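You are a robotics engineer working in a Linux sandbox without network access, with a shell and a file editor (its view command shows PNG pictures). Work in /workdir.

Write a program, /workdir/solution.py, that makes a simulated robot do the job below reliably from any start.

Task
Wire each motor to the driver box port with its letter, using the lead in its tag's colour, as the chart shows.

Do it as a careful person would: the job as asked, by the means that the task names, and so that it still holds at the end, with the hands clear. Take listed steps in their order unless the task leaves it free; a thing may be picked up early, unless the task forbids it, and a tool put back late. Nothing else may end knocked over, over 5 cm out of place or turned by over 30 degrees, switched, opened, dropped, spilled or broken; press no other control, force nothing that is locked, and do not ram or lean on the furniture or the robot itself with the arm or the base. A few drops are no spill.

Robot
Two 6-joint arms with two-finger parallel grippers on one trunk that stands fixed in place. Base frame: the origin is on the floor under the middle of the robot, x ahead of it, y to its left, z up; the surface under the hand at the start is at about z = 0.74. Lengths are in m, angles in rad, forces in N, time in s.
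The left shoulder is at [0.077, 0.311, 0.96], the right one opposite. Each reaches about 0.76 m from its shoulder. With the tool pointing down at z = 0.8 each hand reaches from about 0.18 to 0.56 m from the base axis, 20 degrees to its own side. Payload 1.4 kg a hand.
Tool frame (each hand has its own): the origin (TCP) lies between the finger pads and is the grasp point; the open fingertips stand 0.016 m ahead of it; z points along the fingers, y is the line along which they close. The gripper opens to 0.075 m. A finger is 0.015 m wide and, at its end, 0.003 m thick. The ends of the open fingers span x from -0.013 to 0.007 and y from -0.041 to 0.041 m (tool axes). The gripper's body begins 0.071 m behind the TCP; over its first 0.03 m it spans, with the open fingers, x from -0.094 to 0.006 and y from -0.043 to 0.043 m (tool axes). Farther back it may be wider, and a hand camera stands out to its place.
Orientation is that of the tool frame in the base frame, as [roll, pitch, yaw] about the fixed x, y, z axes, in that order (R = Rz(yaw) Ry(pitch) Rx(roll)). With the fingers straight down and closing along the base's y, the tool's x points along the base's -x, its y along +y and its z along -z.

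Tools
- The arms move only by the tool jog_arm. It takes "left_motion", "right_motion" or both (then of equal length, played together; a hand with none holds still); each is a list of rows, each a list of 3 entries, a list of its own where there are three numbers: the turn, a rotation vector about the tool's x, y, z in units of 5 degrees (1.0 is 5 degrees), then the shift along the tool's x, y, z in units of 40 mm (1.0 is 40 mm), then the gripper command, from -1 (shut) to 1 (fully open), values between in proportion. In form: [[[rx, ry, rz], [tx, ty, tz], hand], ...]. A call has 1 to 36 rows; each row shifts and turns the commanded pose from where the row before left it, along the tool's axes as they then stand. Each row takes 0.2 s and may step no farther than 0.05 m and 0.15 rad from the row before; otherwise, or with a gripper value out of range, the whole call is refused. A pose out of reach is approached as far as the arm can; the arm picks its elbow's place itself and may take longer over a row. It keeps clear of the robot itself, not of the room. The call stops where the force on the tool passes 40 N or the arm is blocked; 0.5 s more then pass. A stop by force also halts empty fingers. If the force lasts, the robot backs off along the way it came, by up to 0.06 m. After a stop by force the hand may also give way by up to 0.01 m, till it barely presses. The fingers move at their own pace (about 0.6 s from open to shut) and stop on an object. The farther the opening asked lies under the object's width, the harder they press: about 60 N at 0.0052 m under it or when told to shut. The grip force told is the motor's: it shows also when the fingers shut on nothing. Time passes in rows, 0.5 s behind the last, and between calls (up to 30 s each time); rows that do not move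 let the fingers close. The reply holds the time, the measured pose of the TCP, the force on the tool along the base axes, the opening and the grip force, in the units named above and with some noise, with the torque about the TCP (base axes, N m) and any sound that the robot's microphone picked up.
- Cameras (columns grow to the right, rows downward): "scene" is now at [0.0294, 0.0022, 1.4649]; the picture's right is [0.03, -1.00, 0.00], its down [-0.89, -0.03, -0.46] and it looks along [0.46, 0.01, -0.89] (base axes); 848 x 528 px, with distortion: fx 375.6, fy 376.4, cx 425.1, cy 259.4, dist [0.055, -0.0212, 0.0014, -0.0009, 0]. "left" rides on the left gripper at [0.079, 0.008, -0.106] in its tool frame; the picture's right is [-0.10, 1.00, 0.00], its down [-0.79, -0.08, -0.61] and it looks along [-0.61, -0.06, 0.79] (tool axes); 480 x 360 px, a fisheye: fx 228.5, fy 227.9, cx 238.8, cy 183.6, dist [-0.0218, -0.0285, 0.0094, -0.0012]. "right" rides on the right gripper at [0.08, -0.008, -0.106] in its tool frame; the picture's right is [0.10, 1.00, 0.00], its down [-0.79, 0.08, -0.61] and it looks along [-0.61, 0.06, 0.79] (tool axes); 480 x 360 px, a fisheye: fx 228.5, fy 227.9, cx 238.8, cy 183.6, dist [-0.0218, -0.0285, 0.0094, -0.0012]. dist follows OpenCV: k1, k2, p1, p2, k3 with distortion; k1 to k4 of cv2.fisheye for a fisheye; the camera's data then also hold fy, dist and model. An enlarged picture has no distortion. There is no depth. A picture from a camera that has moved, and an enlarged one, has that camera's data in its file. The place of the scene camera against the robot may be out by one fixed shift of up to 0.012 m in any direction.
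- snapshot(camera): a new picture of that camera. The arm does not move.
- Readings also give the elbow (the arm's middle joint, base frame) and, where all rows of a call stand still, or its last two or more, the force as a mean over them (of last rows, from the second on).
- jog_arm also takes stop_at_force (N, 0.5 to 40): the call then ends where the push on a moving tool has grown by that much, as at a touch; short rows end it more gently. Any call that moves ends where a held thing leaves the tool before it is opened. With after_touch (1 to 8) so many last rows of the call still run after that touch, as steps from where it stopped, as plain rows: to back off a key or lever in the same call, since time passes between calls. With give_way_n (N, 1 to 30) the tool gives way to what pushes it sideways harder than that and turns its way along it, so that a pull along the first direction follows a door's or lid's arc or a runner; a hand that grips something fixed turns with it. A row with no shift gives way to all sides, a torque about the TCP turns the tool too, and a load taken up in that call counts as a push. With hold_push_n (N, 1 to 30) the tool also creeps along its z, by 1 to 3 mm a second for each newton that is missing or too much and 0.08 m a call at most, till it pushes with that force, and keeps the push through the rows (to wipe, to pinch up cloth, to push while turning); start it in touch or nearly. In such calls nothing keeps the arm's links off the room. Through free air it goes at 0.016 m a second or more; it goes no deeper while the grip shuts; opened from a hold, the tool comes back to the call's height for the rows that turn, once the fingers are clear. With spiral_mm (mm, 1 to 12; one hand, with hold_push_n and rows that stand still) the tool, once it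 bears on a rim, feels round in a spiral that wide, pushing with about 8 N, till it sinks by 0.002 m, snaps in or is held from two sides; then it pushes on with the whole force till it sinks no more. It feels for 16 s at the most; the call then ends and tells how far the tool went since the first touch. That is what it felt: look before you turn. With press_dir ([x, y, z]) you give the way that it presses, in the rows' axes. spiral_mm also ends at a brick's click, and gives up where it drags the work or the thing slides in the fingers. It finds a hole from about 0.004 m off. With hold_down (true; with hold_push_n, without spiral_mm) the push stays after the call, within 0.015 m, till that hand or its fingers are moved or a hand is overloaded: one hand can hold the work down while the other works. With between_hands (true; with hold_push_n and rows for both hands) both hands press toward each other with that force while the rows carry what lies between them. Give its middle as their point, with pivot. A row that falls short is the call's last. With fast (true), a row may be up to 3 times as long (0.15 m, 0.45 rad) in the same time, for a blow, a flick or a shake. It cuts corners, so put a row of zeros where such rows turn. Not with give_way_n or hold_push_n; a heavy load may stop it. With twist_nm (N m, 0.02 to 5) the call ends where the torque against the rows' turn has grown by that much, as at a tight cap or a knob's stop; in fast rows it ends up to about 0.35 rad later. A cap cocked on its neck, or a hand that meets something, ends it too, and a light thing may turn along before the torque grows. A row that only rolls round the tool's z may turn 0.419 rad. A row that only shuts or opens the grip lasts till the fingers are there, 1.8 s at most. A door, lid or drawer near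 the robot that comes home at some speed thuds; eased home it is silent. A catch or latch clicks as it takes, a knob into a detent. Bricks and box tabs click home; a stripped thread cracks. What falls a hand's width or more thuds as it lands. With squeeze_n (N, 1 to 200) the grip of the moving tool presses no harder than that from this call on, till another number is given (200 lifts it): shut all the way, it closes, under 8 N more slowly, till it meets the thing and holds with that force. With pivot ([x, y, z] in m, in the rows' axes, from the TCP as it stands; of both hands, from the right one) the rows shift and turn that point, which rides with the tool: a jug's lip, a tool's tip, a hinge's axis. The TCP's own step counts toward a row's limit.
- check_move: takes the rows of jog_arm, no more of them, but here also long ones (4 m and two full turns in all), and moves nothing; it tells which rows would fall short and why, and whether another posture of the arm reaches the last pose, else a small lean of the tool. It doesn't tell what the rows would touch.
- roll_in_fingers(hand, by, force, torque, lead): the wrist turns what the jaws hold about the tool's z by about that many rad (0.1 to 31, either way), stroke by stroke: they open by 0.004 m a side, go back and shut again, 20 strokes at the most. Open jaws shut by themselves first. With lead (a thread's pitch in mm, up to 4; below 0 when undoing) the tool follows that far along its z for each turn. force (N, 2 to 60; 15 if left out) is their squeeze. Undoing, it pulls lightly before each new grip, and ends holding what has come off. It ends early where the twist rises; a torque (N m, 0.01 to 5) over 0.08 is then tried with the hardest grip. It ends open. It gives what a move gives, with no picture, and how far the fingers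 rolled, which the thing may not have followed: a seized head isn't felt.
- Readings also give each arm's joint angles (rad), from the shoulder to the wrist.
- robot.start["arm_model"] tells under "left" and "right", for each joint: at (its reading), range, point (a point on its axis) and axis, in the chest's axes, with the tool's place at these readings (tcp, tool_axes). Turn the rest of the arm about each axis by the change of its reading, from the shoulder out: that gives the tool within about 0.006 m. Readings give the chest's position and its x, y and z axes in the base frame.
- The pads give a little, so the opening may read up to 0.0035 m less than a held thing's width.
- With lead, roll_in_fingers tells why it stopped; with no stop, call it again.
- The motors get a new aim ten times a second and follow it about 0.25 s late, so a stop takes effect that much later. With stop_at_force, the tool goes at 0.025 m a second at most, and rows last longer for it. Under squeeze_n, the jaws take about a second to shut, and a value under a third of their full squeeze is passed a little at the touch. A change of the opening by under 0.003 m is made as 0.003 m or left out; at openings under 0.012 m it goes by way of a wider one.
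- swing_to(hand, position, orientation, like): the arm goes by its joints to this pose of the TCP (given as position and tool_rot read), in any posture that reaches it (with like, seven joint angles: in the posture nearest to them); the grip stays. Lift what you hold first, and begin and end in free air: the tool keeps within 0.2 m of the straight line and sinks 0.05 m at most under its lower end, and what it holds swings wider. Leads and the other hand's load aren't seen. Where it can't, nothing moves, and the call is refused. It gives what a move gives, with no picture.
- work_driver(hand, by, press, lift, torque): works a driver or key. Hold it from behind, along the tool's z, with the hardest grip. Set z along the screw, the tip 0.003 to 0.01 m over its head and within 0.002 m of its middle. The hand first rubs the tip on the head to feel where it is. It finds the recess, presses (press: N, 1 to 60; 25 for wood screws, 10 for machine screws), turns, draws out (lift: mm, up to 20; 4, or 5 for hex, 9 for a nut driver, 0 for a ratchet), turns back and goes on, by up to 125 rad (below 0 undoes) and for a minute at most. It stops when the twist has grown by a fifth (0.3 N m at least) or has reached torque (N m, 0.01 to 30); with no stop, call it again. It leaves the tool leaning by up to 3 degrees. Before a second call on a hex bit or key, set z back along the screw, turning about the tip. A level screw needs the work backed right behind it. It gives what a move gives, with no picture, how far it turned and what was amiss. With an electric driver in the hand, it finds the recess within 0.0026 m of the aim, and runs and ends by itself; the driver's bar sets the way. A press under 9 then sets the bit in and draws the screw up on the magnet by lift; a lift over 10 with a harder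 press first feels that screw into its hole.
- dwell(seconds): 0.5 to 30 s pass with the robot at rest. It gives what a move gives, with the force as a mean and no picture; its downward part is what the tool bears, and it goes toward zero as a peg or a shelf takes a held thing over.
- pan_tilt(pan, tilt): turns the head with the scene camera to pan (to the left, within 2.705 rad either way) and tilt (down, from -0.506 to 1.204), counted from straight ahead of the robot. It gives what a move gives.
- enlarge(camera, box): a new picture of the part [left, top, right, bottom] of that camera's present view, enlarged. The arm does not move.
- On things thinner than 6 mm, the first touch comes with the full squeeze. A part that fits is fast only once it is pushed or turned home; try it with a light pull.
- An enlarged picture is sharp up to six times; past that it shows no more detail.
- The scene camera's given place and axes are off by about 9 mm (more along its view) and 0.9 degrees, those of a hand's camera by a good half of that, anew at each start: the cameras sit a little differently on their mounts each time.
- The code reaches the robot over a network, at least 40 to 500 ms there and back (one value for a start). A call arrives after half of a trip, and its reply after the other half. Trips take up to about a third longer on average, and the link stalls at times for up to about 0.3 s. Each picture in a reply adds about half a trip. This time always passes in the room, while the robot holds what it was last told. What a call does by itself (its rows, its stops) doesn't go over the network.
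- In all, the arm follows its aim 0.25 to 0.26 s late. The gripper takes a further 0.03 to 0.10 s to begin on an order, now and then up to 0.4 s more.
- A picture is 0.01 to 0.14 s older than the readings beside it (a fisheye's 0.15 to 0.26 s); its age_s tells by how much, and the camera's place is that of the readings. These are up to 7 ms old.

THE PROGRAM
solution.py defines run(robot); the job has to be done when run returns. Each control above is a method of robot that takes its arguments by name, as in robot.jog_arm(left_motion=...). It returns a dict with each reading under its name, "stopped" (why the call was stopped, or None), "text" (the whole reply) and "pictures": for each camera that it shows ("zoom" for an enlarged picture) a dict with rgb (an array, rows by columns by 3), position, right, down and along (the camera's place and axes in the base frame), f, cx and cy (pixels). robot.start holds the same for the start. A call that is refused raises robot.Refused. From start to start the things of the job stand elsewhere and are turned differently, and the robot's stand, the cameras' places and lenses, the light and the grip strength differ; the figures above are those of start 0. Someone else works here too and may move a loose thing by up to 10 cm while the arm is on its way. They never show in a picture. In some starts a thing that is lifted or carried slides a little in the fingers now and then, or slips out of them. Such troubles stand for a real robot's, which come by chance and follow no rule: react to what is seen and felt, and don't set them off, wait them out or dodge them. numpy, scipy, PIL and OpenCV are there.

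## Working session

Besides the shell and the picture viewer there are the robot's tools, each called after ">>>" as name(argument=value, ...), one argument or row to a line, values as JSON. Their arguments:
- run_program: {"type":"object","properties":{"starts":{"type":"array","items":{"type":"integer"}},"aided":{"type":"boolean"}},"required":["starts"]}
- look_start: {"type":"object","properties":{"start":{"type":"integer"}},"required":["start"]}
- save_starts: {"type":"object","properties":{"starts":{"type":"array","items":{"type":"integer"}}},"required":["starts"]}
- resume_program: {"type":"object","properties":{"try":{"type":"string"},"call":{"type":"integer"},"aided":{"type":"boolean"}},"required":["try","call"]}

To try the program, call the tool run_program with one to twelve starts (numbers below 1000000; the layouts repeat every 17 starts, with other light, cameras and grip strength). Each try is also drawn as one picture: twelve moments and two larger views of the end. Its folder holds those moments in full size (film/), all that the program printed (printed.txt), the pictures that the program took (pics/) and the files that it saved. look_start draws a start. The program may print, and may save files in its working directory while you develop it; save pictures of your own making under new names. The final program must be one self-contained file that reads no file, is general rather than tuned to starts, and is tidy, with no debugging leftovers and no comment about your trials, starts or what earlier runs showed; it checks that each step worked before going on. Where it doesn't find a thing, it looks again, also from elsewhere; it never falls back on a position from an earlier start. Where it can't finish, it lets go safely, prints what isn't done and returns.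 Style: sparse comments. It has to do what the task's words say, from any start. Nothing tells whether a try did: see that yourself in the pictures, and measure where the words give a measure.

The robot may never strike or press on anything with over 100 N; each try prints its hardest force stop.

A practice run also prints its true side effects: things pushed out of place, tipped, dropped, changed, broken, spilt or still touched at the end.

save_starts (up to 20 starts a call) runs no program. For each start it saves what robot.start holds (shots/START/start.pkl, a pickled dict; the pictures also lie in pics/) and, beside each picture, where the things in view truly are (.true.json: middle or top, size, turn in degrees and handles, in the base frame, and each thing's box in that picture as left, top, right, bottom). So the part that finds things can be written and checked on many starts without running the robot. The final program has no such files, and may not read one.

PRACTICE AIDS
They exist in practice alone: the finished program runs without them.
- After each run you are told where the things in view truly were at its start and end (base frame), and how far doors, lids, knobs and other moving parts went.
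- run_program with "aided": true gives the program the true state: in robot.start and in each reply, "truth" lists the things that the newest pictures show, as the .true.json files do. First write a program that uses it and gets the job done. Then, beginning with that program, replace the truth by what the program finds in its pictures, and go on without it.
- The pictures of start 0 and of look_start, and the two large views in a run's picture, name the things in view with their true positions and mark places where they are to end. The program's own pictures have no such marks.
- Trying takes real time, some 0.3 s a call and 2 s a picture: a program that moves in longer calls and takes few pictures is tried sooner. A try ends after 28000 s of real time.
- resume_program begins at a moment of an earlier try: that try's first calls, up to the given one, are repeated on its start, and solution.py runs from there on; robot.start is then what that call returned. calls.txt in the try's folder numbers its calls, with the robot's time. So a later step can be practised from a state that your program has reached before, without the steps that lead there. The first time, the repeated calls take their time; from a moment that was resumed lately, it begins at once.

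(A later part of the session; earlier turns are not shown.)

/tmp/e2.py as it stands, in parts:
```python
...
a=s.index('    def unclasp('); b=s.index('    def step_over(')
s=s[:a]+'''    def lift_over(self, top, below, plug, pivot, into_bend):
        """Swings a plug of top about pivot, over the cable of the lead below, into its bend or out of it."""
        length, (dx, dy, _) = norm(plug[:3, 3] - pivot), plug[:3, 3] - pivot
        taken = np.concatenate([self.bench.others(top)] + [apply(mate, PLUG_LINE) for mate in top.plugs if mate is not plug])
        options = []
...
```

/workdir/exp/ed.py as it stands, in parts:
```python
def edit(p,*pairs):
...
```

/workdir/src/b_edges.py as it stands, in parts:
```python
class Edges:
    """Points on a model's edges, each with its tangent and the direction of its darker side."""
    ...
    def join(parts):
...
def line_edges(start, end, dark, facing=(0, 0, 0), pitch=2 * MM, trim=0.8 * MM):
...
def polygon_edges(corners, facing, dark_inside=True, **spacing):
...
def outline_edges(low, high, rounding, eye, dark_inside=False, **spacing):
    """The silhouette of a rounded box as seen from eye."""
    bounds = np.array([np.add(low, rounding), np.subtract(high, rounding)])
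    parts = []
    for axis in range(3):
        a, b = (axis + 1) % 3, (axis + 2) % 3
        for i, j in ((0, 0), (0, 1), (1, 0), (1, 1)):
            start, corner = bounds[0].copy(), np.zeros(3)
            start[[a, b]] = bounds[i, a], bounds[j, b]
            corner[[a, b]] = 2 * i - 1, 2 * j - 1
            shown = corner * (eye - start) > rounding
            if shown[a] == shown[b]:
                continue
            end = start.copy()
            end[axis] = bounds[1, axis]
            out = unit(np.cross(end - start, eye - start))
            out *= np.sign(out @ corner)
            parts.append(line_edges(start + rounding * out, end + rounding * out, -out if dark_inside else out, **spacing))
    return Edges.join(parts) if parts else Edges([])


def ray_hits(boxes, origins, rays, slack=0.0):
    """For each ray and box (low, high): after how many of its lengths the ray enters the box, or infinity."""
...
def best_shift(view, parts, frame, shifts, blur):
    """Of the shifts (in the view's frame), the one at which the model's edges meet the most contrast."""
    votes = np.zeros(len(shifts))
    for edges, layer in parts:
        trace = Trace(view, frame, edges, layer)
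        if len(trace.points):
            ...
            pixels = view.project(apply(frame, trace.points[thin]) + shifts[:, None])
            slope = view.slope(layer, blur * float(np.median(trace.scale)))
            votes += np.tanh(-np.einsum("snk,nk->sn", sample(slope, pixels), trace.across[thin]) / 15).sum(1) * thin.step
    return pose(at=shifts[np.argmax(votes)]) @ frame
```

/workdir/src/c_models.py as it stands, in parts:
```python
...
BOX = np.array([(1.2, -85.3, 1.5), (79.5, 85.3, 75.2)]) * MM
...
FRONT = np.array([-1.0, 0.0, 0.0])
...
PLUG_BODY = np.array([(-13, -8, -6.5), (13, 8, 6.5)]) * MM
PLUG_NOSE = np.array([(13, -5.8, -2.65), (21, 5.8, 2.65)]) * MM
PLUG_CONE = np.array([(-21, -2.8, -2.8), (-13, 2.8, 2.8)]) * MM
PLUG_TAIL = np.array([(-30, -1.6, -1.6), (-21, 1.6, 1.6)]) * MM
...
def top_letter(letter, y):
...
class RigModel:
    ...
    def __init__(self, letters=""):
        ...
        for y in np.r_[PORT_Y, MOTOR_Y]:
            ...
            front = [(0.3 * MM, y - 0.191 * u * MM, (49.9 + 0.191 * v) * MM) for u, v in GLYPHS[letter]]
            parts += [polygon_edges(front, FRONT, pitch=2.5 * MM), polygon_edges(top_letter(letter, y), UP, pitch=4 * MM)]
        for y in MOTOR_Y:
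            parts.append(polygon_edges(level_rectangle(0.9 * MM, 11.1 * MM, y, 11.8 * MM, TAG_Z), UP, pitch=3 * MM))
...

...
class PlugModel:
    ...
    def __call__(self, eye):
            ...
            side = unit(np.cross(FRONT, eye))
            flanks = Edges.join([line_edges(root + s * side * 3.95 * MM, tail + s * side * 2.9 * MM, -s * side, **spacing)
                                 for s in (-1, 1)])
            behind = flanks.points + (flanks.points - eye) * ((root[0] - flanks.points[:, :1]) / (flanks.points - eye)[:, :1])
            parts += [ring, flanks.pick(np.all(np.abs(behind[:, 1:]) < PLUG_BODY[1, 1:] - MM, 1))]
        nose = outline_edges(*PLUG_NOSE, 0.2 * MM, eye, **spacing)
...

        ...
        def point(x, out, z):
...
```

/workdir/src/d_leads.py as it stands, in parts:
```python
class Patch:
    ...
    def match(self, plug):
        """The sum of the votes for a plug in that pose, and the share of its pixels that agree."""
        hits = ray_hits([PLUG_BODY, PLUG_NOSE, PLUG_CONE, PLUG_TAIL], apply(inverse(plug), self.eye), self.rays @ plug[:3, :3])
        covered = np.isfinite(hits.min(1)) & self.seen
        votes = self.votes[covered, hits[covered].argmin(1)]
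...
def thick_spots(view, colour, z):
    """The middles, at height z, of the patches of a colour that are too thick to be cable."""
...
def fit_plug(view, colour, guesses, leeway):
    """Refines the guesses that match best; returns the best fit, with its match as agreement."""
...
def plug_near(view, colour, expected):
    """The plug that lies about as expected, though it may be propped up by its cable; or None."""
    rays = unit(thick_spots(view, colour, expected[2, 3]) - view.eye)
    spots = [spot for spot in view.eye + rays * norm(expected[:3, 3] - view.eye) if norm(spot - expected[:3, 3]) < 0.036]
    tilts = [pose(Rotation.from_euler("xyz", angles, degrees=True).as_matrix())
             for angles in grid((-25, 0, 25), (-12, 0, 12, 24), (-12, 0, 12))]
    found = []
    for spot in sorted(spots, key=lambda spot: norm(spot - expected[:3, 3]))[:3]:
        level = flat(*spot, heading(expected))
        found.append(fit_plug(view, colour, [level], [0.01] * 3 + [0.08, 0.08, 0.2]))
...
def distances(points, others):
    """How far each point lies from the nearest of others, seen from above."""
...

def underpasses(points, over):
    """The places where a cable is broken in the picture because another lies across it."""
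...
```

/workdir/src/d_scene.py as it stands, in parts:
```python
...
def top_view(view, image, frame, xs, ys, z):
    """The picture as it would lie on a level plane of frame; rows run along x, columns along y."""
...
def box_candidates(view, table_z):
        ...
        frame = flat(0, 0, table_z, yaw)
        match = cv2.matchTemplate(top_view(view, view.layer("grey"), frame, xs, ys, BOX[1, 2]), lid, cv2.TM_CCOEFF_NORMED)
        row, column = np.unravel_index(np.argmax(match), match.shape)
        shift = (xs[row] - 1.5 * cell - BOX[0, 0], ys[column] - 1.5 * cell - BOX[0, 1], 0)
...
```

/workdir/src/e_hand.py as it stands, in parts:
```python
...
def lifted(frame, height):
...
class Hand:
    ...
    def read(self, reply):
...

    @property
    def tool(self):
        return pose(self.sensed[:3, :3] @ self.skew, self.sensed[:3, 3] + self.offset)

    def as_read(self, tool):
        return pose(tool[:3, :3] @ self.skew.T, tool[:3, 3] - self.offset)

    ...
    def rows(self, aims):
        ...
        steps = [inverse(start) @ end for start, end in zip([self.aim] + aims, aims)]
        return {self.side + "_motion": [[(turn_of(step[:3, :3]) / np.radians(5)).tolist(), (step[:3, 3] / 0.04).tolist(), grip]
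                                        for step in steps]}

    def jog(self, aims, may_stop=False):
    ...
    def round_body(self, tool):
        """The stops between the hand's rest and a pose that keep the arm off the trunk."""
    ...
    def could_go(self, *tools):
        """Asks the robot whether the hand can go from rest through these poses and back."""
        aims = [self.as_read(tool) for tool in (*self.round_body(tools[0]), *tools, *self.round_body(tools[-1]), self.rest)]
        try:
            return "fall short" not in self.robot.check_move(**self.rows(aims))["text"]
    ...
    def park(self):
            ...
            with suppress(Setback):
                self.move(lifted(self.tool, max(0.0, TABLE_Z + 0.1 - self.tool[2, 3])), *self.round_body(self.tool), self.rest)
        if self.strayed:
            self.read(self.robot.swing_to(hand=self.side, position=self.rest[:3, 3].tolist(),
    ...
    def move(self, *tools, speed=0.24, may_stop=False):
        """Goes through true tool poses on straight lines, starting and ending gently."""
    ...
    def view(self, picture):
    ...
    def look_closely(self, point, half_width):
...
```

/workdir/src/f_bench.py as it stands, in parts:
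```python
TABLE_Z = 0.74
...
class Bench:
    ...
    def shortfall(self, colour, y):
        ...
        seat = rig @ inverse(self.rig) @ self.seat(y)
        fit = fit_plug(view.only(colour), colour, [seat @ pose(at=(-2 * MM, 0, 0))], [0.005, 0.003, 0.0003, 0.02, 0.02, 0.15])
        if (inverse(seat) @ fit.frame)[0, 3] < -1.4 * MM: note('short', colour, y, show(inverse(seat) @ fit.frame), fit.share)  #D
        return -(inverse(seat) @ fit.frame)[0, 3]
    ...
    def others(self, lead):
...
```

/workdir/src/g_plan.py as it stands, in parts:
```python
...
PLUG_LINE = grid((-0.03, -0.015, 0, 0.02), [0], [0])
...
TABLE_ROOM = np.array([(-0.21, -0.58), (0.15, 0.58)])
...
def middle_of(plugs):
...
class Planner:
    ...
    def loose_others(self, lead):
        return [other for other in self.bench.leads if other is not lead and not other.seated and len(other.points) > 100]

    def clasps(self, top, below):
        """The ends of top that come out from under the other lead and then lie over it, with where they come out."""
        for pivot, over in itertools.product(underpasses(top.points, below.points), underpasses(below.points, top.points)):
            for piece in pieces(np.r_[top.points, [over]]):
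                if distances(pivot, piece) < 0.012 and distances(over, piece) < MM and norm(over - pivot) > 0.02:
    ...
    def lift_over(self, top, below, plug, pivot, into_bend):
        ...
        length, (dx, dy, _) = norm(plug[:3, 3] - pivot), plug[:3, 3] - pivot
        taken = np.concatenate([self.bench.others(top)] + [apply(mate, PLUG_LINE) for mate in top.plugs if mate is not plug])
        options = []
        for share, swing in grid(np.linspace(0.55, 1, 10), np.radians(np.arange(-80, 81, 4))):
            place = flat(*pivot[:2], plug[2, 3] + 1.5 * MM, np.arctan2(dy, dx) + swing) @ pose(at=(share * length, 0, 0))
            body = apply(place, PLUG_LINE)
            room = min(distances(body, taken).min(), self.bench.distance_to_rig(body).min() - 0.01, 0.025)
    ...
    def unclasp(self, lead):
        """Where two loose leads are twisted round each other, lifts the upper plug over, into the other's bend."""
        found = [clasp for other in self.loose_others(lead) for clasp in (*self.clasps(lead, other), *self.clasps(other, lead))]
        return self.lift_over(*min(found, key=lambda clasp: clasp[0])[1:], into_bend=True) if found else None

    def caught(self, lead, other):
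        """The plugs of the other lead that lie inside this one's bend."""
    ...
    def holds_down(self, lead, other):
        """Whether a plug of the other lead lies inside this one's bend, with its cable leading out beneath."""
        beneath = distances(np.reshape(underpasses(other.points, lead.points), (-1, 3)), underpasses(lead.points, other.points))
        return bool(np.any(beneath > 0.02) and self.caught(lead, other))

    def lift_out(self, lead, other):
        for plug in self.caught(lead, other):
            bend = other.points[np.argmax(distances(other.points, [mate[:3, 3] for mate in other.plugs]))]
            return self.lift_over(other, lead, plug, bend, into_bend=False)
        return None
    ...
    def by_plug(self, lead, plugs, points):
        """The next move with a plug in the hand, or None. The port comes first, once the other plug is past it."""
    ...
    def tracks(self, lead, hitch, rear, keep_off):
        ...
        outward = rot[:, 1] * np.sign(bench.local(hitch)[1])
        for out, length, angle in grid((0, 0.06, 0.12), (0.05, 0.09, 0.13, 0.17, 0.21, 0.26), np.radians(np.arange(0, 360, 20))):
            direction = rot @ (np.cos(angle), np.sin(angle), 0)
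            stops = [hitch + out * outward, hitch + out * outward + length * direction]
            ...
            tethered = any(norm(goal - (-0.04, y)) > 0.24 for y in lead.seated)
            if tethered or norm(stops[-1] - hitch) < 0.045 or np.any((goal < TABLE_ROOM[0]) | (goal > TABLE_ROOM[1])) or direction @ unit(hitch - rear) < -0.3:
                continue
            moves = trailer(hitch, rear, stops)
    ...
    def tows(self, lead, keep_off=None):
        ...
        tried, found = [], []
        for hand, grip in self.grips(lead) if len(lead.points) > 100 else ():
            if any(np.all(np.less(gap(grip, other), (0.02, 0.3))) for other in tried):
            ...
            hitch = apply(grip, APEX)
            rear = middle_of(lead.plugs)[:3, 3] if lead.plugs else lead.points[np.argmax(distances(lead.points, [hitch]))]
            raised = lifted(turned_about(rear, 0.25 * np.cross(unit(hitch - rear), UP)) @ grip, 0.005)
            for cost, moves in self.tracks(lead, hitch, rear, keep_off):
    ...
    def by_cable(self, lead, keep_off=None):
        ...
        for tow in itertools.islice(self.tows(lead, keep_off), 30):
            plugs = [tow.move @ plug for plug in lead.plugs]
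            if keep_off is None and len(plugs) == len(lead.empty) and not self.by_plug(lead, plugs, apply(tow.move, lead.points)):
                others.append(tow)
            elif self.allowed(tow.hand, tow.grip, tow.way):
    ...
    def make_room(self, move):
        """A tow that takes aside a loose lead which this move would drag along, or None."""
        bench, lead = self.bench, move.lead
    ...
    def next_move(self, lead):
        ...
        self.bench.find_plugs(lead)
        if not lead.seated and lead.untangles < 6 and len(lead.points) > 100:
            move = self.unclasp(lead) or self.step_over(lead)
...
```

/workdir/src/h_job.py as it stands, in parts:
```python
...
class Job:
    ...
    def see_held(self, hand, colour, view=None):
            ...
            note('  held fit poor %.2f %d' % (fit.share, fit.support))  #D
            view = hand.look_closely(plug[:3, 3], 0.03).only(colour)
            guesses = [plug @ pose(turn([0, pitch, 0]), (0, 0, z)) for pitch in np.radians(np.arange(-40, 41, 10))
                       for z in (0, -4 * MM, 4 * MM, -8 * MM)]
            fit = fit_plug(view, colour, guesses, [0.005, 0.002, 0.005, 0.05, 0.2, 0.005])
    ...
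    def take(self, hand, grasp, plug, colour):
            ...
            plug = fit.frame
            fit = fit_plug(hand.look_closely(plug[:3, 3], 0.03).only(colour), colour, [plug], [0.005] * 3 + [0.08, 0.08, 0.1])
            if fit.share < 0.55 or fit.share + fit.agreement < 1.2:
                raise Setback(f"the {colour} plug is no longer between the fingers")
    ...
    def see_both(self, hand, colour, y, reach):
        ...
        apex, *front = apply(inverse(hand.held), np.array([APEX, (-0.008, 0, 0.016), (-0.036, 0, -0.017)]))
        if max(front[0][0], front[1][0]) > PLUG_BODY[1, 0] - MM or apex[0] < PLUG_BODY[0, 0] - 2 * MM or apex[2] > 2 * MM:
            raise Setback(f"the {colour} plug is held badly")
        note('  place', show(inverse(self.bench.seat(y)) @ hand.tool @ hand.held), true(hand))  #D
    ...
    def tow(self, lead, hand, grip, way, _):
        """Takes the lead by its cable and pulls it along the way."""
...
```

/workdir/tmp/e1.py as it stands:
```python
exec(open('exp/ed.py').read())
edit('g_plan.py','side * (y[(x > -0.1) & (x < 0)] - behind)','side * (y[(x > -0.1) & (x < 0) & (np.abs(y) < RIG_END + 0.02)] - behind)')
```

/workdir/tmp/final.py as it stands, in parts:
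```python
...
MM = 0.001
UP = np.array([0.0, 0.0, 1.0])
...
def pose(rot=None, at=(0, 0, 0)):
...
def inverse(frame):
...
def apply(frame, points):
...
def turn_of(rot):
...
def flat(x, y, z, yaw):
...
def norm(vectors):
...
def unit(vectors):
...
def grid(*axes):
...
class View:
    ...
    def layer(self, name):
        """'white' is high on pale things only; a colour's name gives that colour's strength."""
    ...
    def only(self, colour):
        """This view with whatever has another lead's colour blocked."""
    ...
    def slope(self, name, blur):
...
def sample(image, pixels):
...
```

```bash
cd /workdir && cat > /tmp/e4.py <<'E'
exec(open('exp/ed.py').read())
edit('b_edges.py',
'''            parts.append(line_edges(start + rounding * out, end + rounding * out, -out if dark_inside else out, **spacing))
''','''            dark = -out if dark_inside else out
            parts.append(line_edges(start + rounding * out, end + rounding * out, dark, **spacing))
''',
'''            slope = view.slope(layer, blur * float(np.median(trace.scale)))
            votes += np.tanh(-np.einsum("snk,nk->sn", sample(slope, pixels), trace.across[thin]) / 15).sum(1) * thin.step
''','''            slope = sample(view.slope(layer, blur * float(np.median(trace.scale))), pixels)
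            votes += np.tanh(-np.einsum("snk,nk->sn", slope, trace.across[thin]) / 15).sum(1) * thin.step
''')
edit('c_models.py',
'''            parts += [polygon_edges(front, FRONT, pitch=2.5 * MM), polygon_edges(top_letter(letter, y), UP, pitch=4 * MM)]
''','''            parts.append(polygon_edges(front, FRONT, pitch=2.5 * MM))
            parts.append(polygon_edges(top_letter(letter, y), UP, pitch=4 * MM))
''',
'''            flanks = Edges.join([line_edges(root + s * side * 3.95 * MM, tail + s * side * 2.9 * MM, -s * side, **spacing)
                                 for s in (-1, 1)])
            behind = flanks.points + (flanks.points - eye) * ((root[0] - flanks.points[:, :1]) / (flanks.points - eye)[:, :1])
''','''            flanks = Edges.join([line_edges(root + out * 3.95 * MM, tail + out * 2.9 * MM, -out, **spacing)
                                 for out in (-side, side)])
            sight = flanks.points - eye
            behind = flanks.points + sight * (root[0] - flanks.points[:, :1]) / sight[:, :1]
''')
edit('d_leads.py',
'''        hits = ray_hits([PLUG_BODY, PLUG_NOSE, PLUG_CONE, PLUG_TAIL], apply(inverse(plug), self.eye), self.rays @ plug[:3, :3])
''','''        parts = [PLUG_BODY, PLUG_NOSE, PLUG_CONE, PLUG_TAIL]
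        hits = ray_hits(parts, apply(inverse(plug), self.eye), self.rays @ plug[:3, :3])
''',
'''    rays = unit(thick_spots(view, colour, expected[2, 3]) - view.eye)
    spots = [spot for spot in view.eye + rays * norm(expected[:3, 3] - view.eye) if norm(spot - expected[:3, 3]) < 0.036]
''','''    middle = expected[:3, 3]
    spots = view.eye + unit(thick_spots(view, colour, middle[2]) - view.eye) * norm(middle - view.eye)
''',
'''    for spot in sorted(spots, key=lambda spot: norm(spot - expected[:3, 3]))[:3]:
''','''    for spot in sorted(spots[norm(spots - middle) < 0.036], key=lambda spot: norm(spot - middle))[:3]:
''')
edit('d_scene.py',
'''        match = cv2.matchTemplate(top_view(view, view.layer("grey"), frame, xs, ys, BOX[1, 2]), lid, cv2.TM_CCOEFF_NORMED)
''','''        level = top_view(view, view.layer("grey"), frame, xs, ys, BOX[1, 2])
        match = cv2.matchTemplate(level, lid, cv2.TM_CCOEFF_NORMED)
''')
edit('e_hand.py',
'''        return {self.side + "_motion": [[(turn_of(step[:3, :3]) / np.radians(5)).tolist(), (step[:3, 3] / 0.04).tolist(), grip]
                                        for step in steps]}
''','''        rows = [[(turn_of(step[:3, :3]) / np.radians(5)).tolist(), (step[:3, 3] / 0.04).tolist(), grip]
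                for step in steps]
        return {self.side + "_motion": rows}
''',
'''        aims = [self.as_read(tool) for tool in (*self.round_body(tools[0]), *tools, *self.round_body(tools[-1]), self.rest)]
''','''        stops = (*self.round_body(tools[0]), *tools, *self.round_body(tools[-1]), self.rest)
        aims = [self.as_read(tool) for tool in stops]
''',
'''                self.move(lifted(self.tool, max(0.0, TABLE_Z + 0.1 - self.tool[2, 3])), *self.round_body(self.tool), self.rest)
''','''                raised = lifted(self.tool, max(0.0, TABLE_Z + 0.1 - self.tool[2, 3]))
                self.move(raised, *self.round_body(self.tool), self.rest)
''')
edit('f_bench.py',
'''        fit = fit_plug(view.only(colour), colour, [seat @ pose(at=(-2 * MM, 0, 0))], [0.005, 0.003, 0.0003, 0.02, 0.02, 0.15])
''','''        leeway = [0.005, 0.003, 0.0003, 0.02, 0.02, 0.15]
        fit = fit_plug(view.only(colour), colour, [seat @ pose(at=(-2 * MM, 0, 0))], leeway)
''',
'''    @property
    def empty(self):''','''    @property
    def in_sight(self):
        return len(self.points) > 100

    @property
    def empty(self):''')
edit('g_plan.py',
'''not other.seated and len(other.points) > 100]''','''not other.seated and other.in_sight]''',
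'''if len(lead.points) > 100 else ():''','''if lead.in_sight else ():''',
'''lead.untangles < 6 and len(lead.points) > 100:''','''lead.untangles < 6 and lead.in_sight:''',
'''        for pivot, over in itertools.product(underpasses(top.points, below.points), underpasses(below.points, top.points)):
''','''        crossings = underpasses(top.points, below.points), underpasses(below.points, top.points)
        for pivot, over in itertools.product(*crossings):
''',
'''        taken = np.concatenate([self.bench.others(top)] + [apply(mate, PLUG_LINE) for mate in top.plugs if mate is not plug])
        options = []
''','''        mates = [apply(mate, PLUG_LINE) for mate in top.plugs if mate is not plug]
        taken, options = np.concatenate([self.bench.others(top)] + mates), []
''',
'''            place = flat(*pivot[:2], plug[2, 3] + 1.5 * MM, np.arctan2(dy, dx) + swing) @ pose(at=(share * length, 0, 0))
''','''            place = flat(*pivot[:2], plug[2, 3], np.arctan2(dy, dx) + swing) @ pose(at=(share * length, 0, 1.5 * MM))
''',
'''        found = [clasp for other in self.loose_others(lead) for clasp in (*self.clasps(lead, other), *self.clasps(other, lead))]
''','''        found = [clasp for other in self.loose_others(lead)
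                 for clasp in (*self.clasps(lead, other), *self.clasps(other, lead))]
''',
'''        beneath = distances(np.reshape(underpasses(other.points, lead.points), (-1, 3)), underpasses(lead.points, other.points))
        return bool(np.any(beneath > 0.02) and self.caught(lead, other))
''','''        over = underpasses(lead.points, other.points)
        beneath = [place for place in underpasses(other.points, lead.points) if distances(place, over) > 0.02]
        return bool(beneath and self.caught(lead, other))
''',
'''        for out, length, angle in grid((0, 0.06, 0.12), (0.05, 0.09, 0.13, 0.17, 0.21, 0.26), np.radians(np.arange(0, 360, 20))):
''','''        angles = np.radians(np.arange(0, 360, 20))
        for out, length, angle in grid((0, 0.06, 0.12), (0.05, 0.09, 0.13, 0.17, 0.21, 0.26), angles):
''',
'''            if tethered or norm(stops[-1] - hitch) < 0.045 or np.any((goal < TABLE_ROOM[0]) | (goal > TABLE_ROOM[1])) or direction @ unit(hitch - rear) < -0.3:
''','''            off_table = np.any((goal < TABLE_ROOM[0]) | (goal > TABLE_ROOM[1]))
            if tethered or off_table or norm(stops[-1] - hitch) < 0.045 or direction @ unit(hitch - rear) < -0.3:
''',
'''            rear = middle_of(lead.plugs)[:3, 3] if lead.plugs else lead.points[np.argmax(distances(lead.points, [hitch]))]
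''','''            rear = middle_of(lead.plugs)[:3, 3] if lead.plugs else farthest(lead.points, [hitch])
''',
'''            bend = other.points[np.argmax(distances(other.points, [mate[:3, 3] for mate in other.plugs]))]
''','''            bend = farthest(other.points, [mate[:3, 3] for mate in other.plugs])
''',
'''            plugs = [tow.move @ plug for plug in lead.plugs]
            if keep_off is None and len(plugs) == len(lead.empty) and not self.by_plug(lead, plugs, apply(tow.move, lead.points)):
''','''            plugs, points = [tow.move @ plug for plug in lead.plugs], apply(tow.move, lead.points)
            if keep_off is None and len(plugs) == len(lead.empty) and not self.by_plug(lead, plugs, points):
''',
'''    def lift_out(self, lead, other):
''','''    def lift_out(self, lead, other):
        """Lifts a plug of the other lead out of this one's bend, where towing has left it caught."""
''',
'''        """A tow that takes aside a loose lead which this move would drag along, or None."""''',
'''        """A move that takes aside a loose lead which this move would drag along, or None."""''')
edit('d_leads.py','''def underpasses(points, over):''','''def farthest(points, others):
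    return points[np.argmax(distances(points, others))]


def underpasses(points, over):''')
edit('h_job.py',
'''            fit = fit_plug(hand.look_closely(plug[:3, 3], 0.03).only(colour), colour, [plug], [0.005] * 3 + [0.08, 0.08, 0.1])
''','''            view = hand.look_closely(plug[:3, 3], 0.03).only(colour)
            fit = fit_plug(view, colour, [plug], [0.005] * 3 + [0.08, 0.08, 0.1])
''',
'''        if max(front[0][0], front[1][0]) > PLUG_BODY[1, 0] - MM or apex[0] < PLUG_BODY[0, 0] - 2 * MM or apex[2] > 2 * MM:
''','''        front_covered = max(point[0] for point in front) > PLUG_BODY[1, 0] - MM
        if front_covered or apex[0] < PLUG_BODY[0, 0] - 2 * MM or apex[2] > 2 * MM:
''')
E
python3 /tmp/e4.py; grep -n '.\{121,\}' src/*.py | grep -v '#D$' | cut -c1-60; ./final.sh tmp/final.py && python3 - <<'E'
import ast,re,collections
s=open('/workdir/tmp/final.py').read(); t=ast.parse(s)
names=[n.name for n in ast.walk(t) if isinstance(n,(ast.FunctionDef,ast.ClassDef))]+[x.id for n in t.body if isinstance(n,ast.Assign) for x in n.targets if isinstance(x,ast.Name)]+[a.asname or a.name for n in t.body if isinstance(n,(ast.Import,ast.ImportFrom)) for a in n.names]
print('unused:',[n for n in set(names) if len(re.findall(r'\b'+n+r'\b',s))<2], len(s.splitlines()))
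attrs=set(re.findall(r'self\.(\w+)',s)); print('attrs once:',[a for a in attrs if len(re.findall(r'\.'+a+r'\b',s))<2])
E
python3 exp/t7.py 032_start322:127:blue 032_start321:32:red 032_start312:17:red 033_start350:17:red; cat exp/dbg.py | head -60
```

```text
unused: [] 1796
attrs once: ['find_rig', 'unclasp', 'urgency', 'tracks', 'plug_in', 'step_over', 'grips', 'shortfall', 'hide_chart', 'pairs', 'line_up', 'dragging', 'push_again', 'carry', 'put_down', 'lift_out', 'make_room', 'take', 'shows_plug', 'tow', 'tows']
start322:127:blue blue 2 CARRY yellow left lean 40 None (-101,426,-43)>(-155,435,-69) 6.8s
start321:32:red red 2 CARRY red right lean 40 None (49,-302,36)>(-79,-172,24) 1.8s
start312:17:red red 2 CARRY green right lean 40 None (76,-379,-29)>(53,-299,5) 2.5s
start350:17:red red 2 TOW green right (-20,-303,-178)>(-152,-471,-118) 4.7s
import pickle, os, time, copy
np.set_printoptions(precision=1,suppress=True,linewidth=200)
LOG=open('log.txt','w')
REC=None; FILM=False; STRICT=False; LIMIT=0
def note(*a): print('[%d %.0fs]'%((REC.n,REC.t) if REC else (0,0)),*a,file=LOG,flush=True)
def show(T): return '%s %s'%(T[:3,3]*1000,np.degrees(Rotation.from_matrix(T[:3,:3]).as_euler('xyz')))
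class Recorder:
    def __init__(self,robot,n=0):
        global REC
        self.robot,self.n,self.start,self.Refused=robot,n,robot.start,robot.Refused; self.f=open('replies.pkl','wb'); REC=self; self.job=None; self.truth=[]; self.colour=''; self.t=0
    def __getattr__(self,name):
        fn=getattr(self.robot,name)
        def call(**kw):
            self.n+=1
            r=fn(**kw)
            if name=='check_move':
                if 'fall short' in r['text']: note('check',r['text'][:160])
                return r
            self.t=r.get('time_s',self.t); self.truth=r.get('truth') or []
            aims={h.side:(h.aim.copy(),h.tool) for h in self.job.hands} if self.job else None
            pickle.dump((self.n,name,kw,dict({k:v for k,v in r.items() if k not in('pictures',)},cams={k:{a:b for a,b in p.items() if a!='rgb'} for k,p in (r.get('pictures') or {}).items()}),aims),self.f); self.f.flush()
            for k,p in (r.get('pictures') or {}).items():
                os.makedirs('p',exist_ok=True); cv2.imwrite('p/%04d_%s.jpg'%(self.n,kw.get('camera',k)),p['rgb'][...,::-1],[1,92])
            extra=[l for l in r['text'].split('\n') if l.split(':')[0] not in KNOWN and 'joints allow' not in l]
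            if extra and name!='enlarge' and name!='snapshot': note('   SAYS',extra)
            return r
        return call
KNOWN={'stops so far','time_s','chest position','chest axes','head pan, tilt','truth'}|{s+'_'+k for s in('left','right') for k in ('position','tool_rot','contact_force','mean force','ft_torque','gripper_width','grip_force','joint angles','elbow')}
def freeze(o,memo):
    if isinstance(o,cKDTree): return o
    if isinstance(o,Recorder): return ('__robot__',)
    if type(o).__module__==Hand.__module__ and not isinstance(o,Exception):
        if id(o) in memo: return ('__ref__',id(o))
        memo.add(id(o))
        d={k:v for k,v in vars(o).items()}
        if isinstance(o,View): d.update(rgb=np.zeros((2,2,3),'f4'),layers={},blocked=np.zeros((2,2),'f4'))
        if 'reply' in d: d['reply']={k:v for k,v in d['reply'].items() if k!='pictures'}
        return ('__obj__',type(o).__name__,{k:freeze(v,memo) for k,v in d.items()},id(o))
    if isinstance(o,dict): return {k:freeze(v,memo) for k,v in o.items()}
    if isinstance(o,list): return [freeze(v,memo) for v in o]
    return o
def thaw(o,robot,memo):
    if isinstance(o,tuple) and o and isinstance(o[0],str):
        if o[0]=='__robot__': return robot
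        if o[0]=='__ref__': return memo[o[1]]
        if o[0]=='__obj__':
            x=memo[o[3]]=object.__new__(globals()[o[1]]); x.__dict__.update({k:thaw(v,robot,memo) for k,v in o[2].items()}); return x
    if isinstance(o,dict): return {k:thaw(v,robot,memo) for k,v in o.items()}
    if isinstance(o,list): return [thaw(v,robot,memo) for v in o]
    return o
def checkpoint(job,tag=''):
    os.makedirs('ck',exist_ok=True); pickle.dump(freeze(job,set()),open('ck/%d.pkl'%REC.n,'wb')); note('CHECKPOINT',REC.n,tag)
def restore(robot,run,n):
    rec=Recorder(robot,n); rec.job=thaw(pickle.load(open('/workdir/runs/%s/ck/%d.pkl'%(run,n),'rb')),rec,{}); return rec.job
def eul(T): return np.degrees(Rotation.from_matrix(T[:3,:3]).as_euler('xyz'))
def true(hand):
    ps=[x for x in REC.truth if x['name']==REC.colour+' plug']
    if not ps: return ''
    p=min(ps,key=lambda x:norm(np.array(x['centre'])-hand.sensed[:3,3])); return 'TRUE %s %s %s'%(np.array(p['centre'])*1000,p.get('yaw'),p.get('tilt'))
```

```bash
cd /workdir && cat final.sh && ./final.sh && wc -l solution.py && grep -n "note(\|#D\|REC\|open(\|pickle\|truth" solution.py; python -c "import ast;ast.parse(open('solution.py').read());print('ok')"; ls runs | tail -5
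```

```text
#!/bin/bash
# final.sh [out]: src without the debug lines, as one file
cd /workdir
python3 - "${1:-solution.py}" <<'PY'
import sys,glob
parts=[''.join(l for l in open(f) if not l.rstrip().endswith('#D')).strip('\n') for f in sorted(glob.glob('src/*.py'))]
open(sys.argv[1],'w').write('\n\n\n'.join(parts)+'\n')
PY
python3 -m py_compile "${1:-solution.py}"
1796 solution.py
1271:        return self.first_open(lead, plug, ways, leans)
1273:    def first_open(self, lead, plug, ways, leans):
1310:        return self.first_open(top, plug, ways, CARRYING_LEANS)
ok
033_start352
033_start356
033_start359
033_start367
033_start384
```

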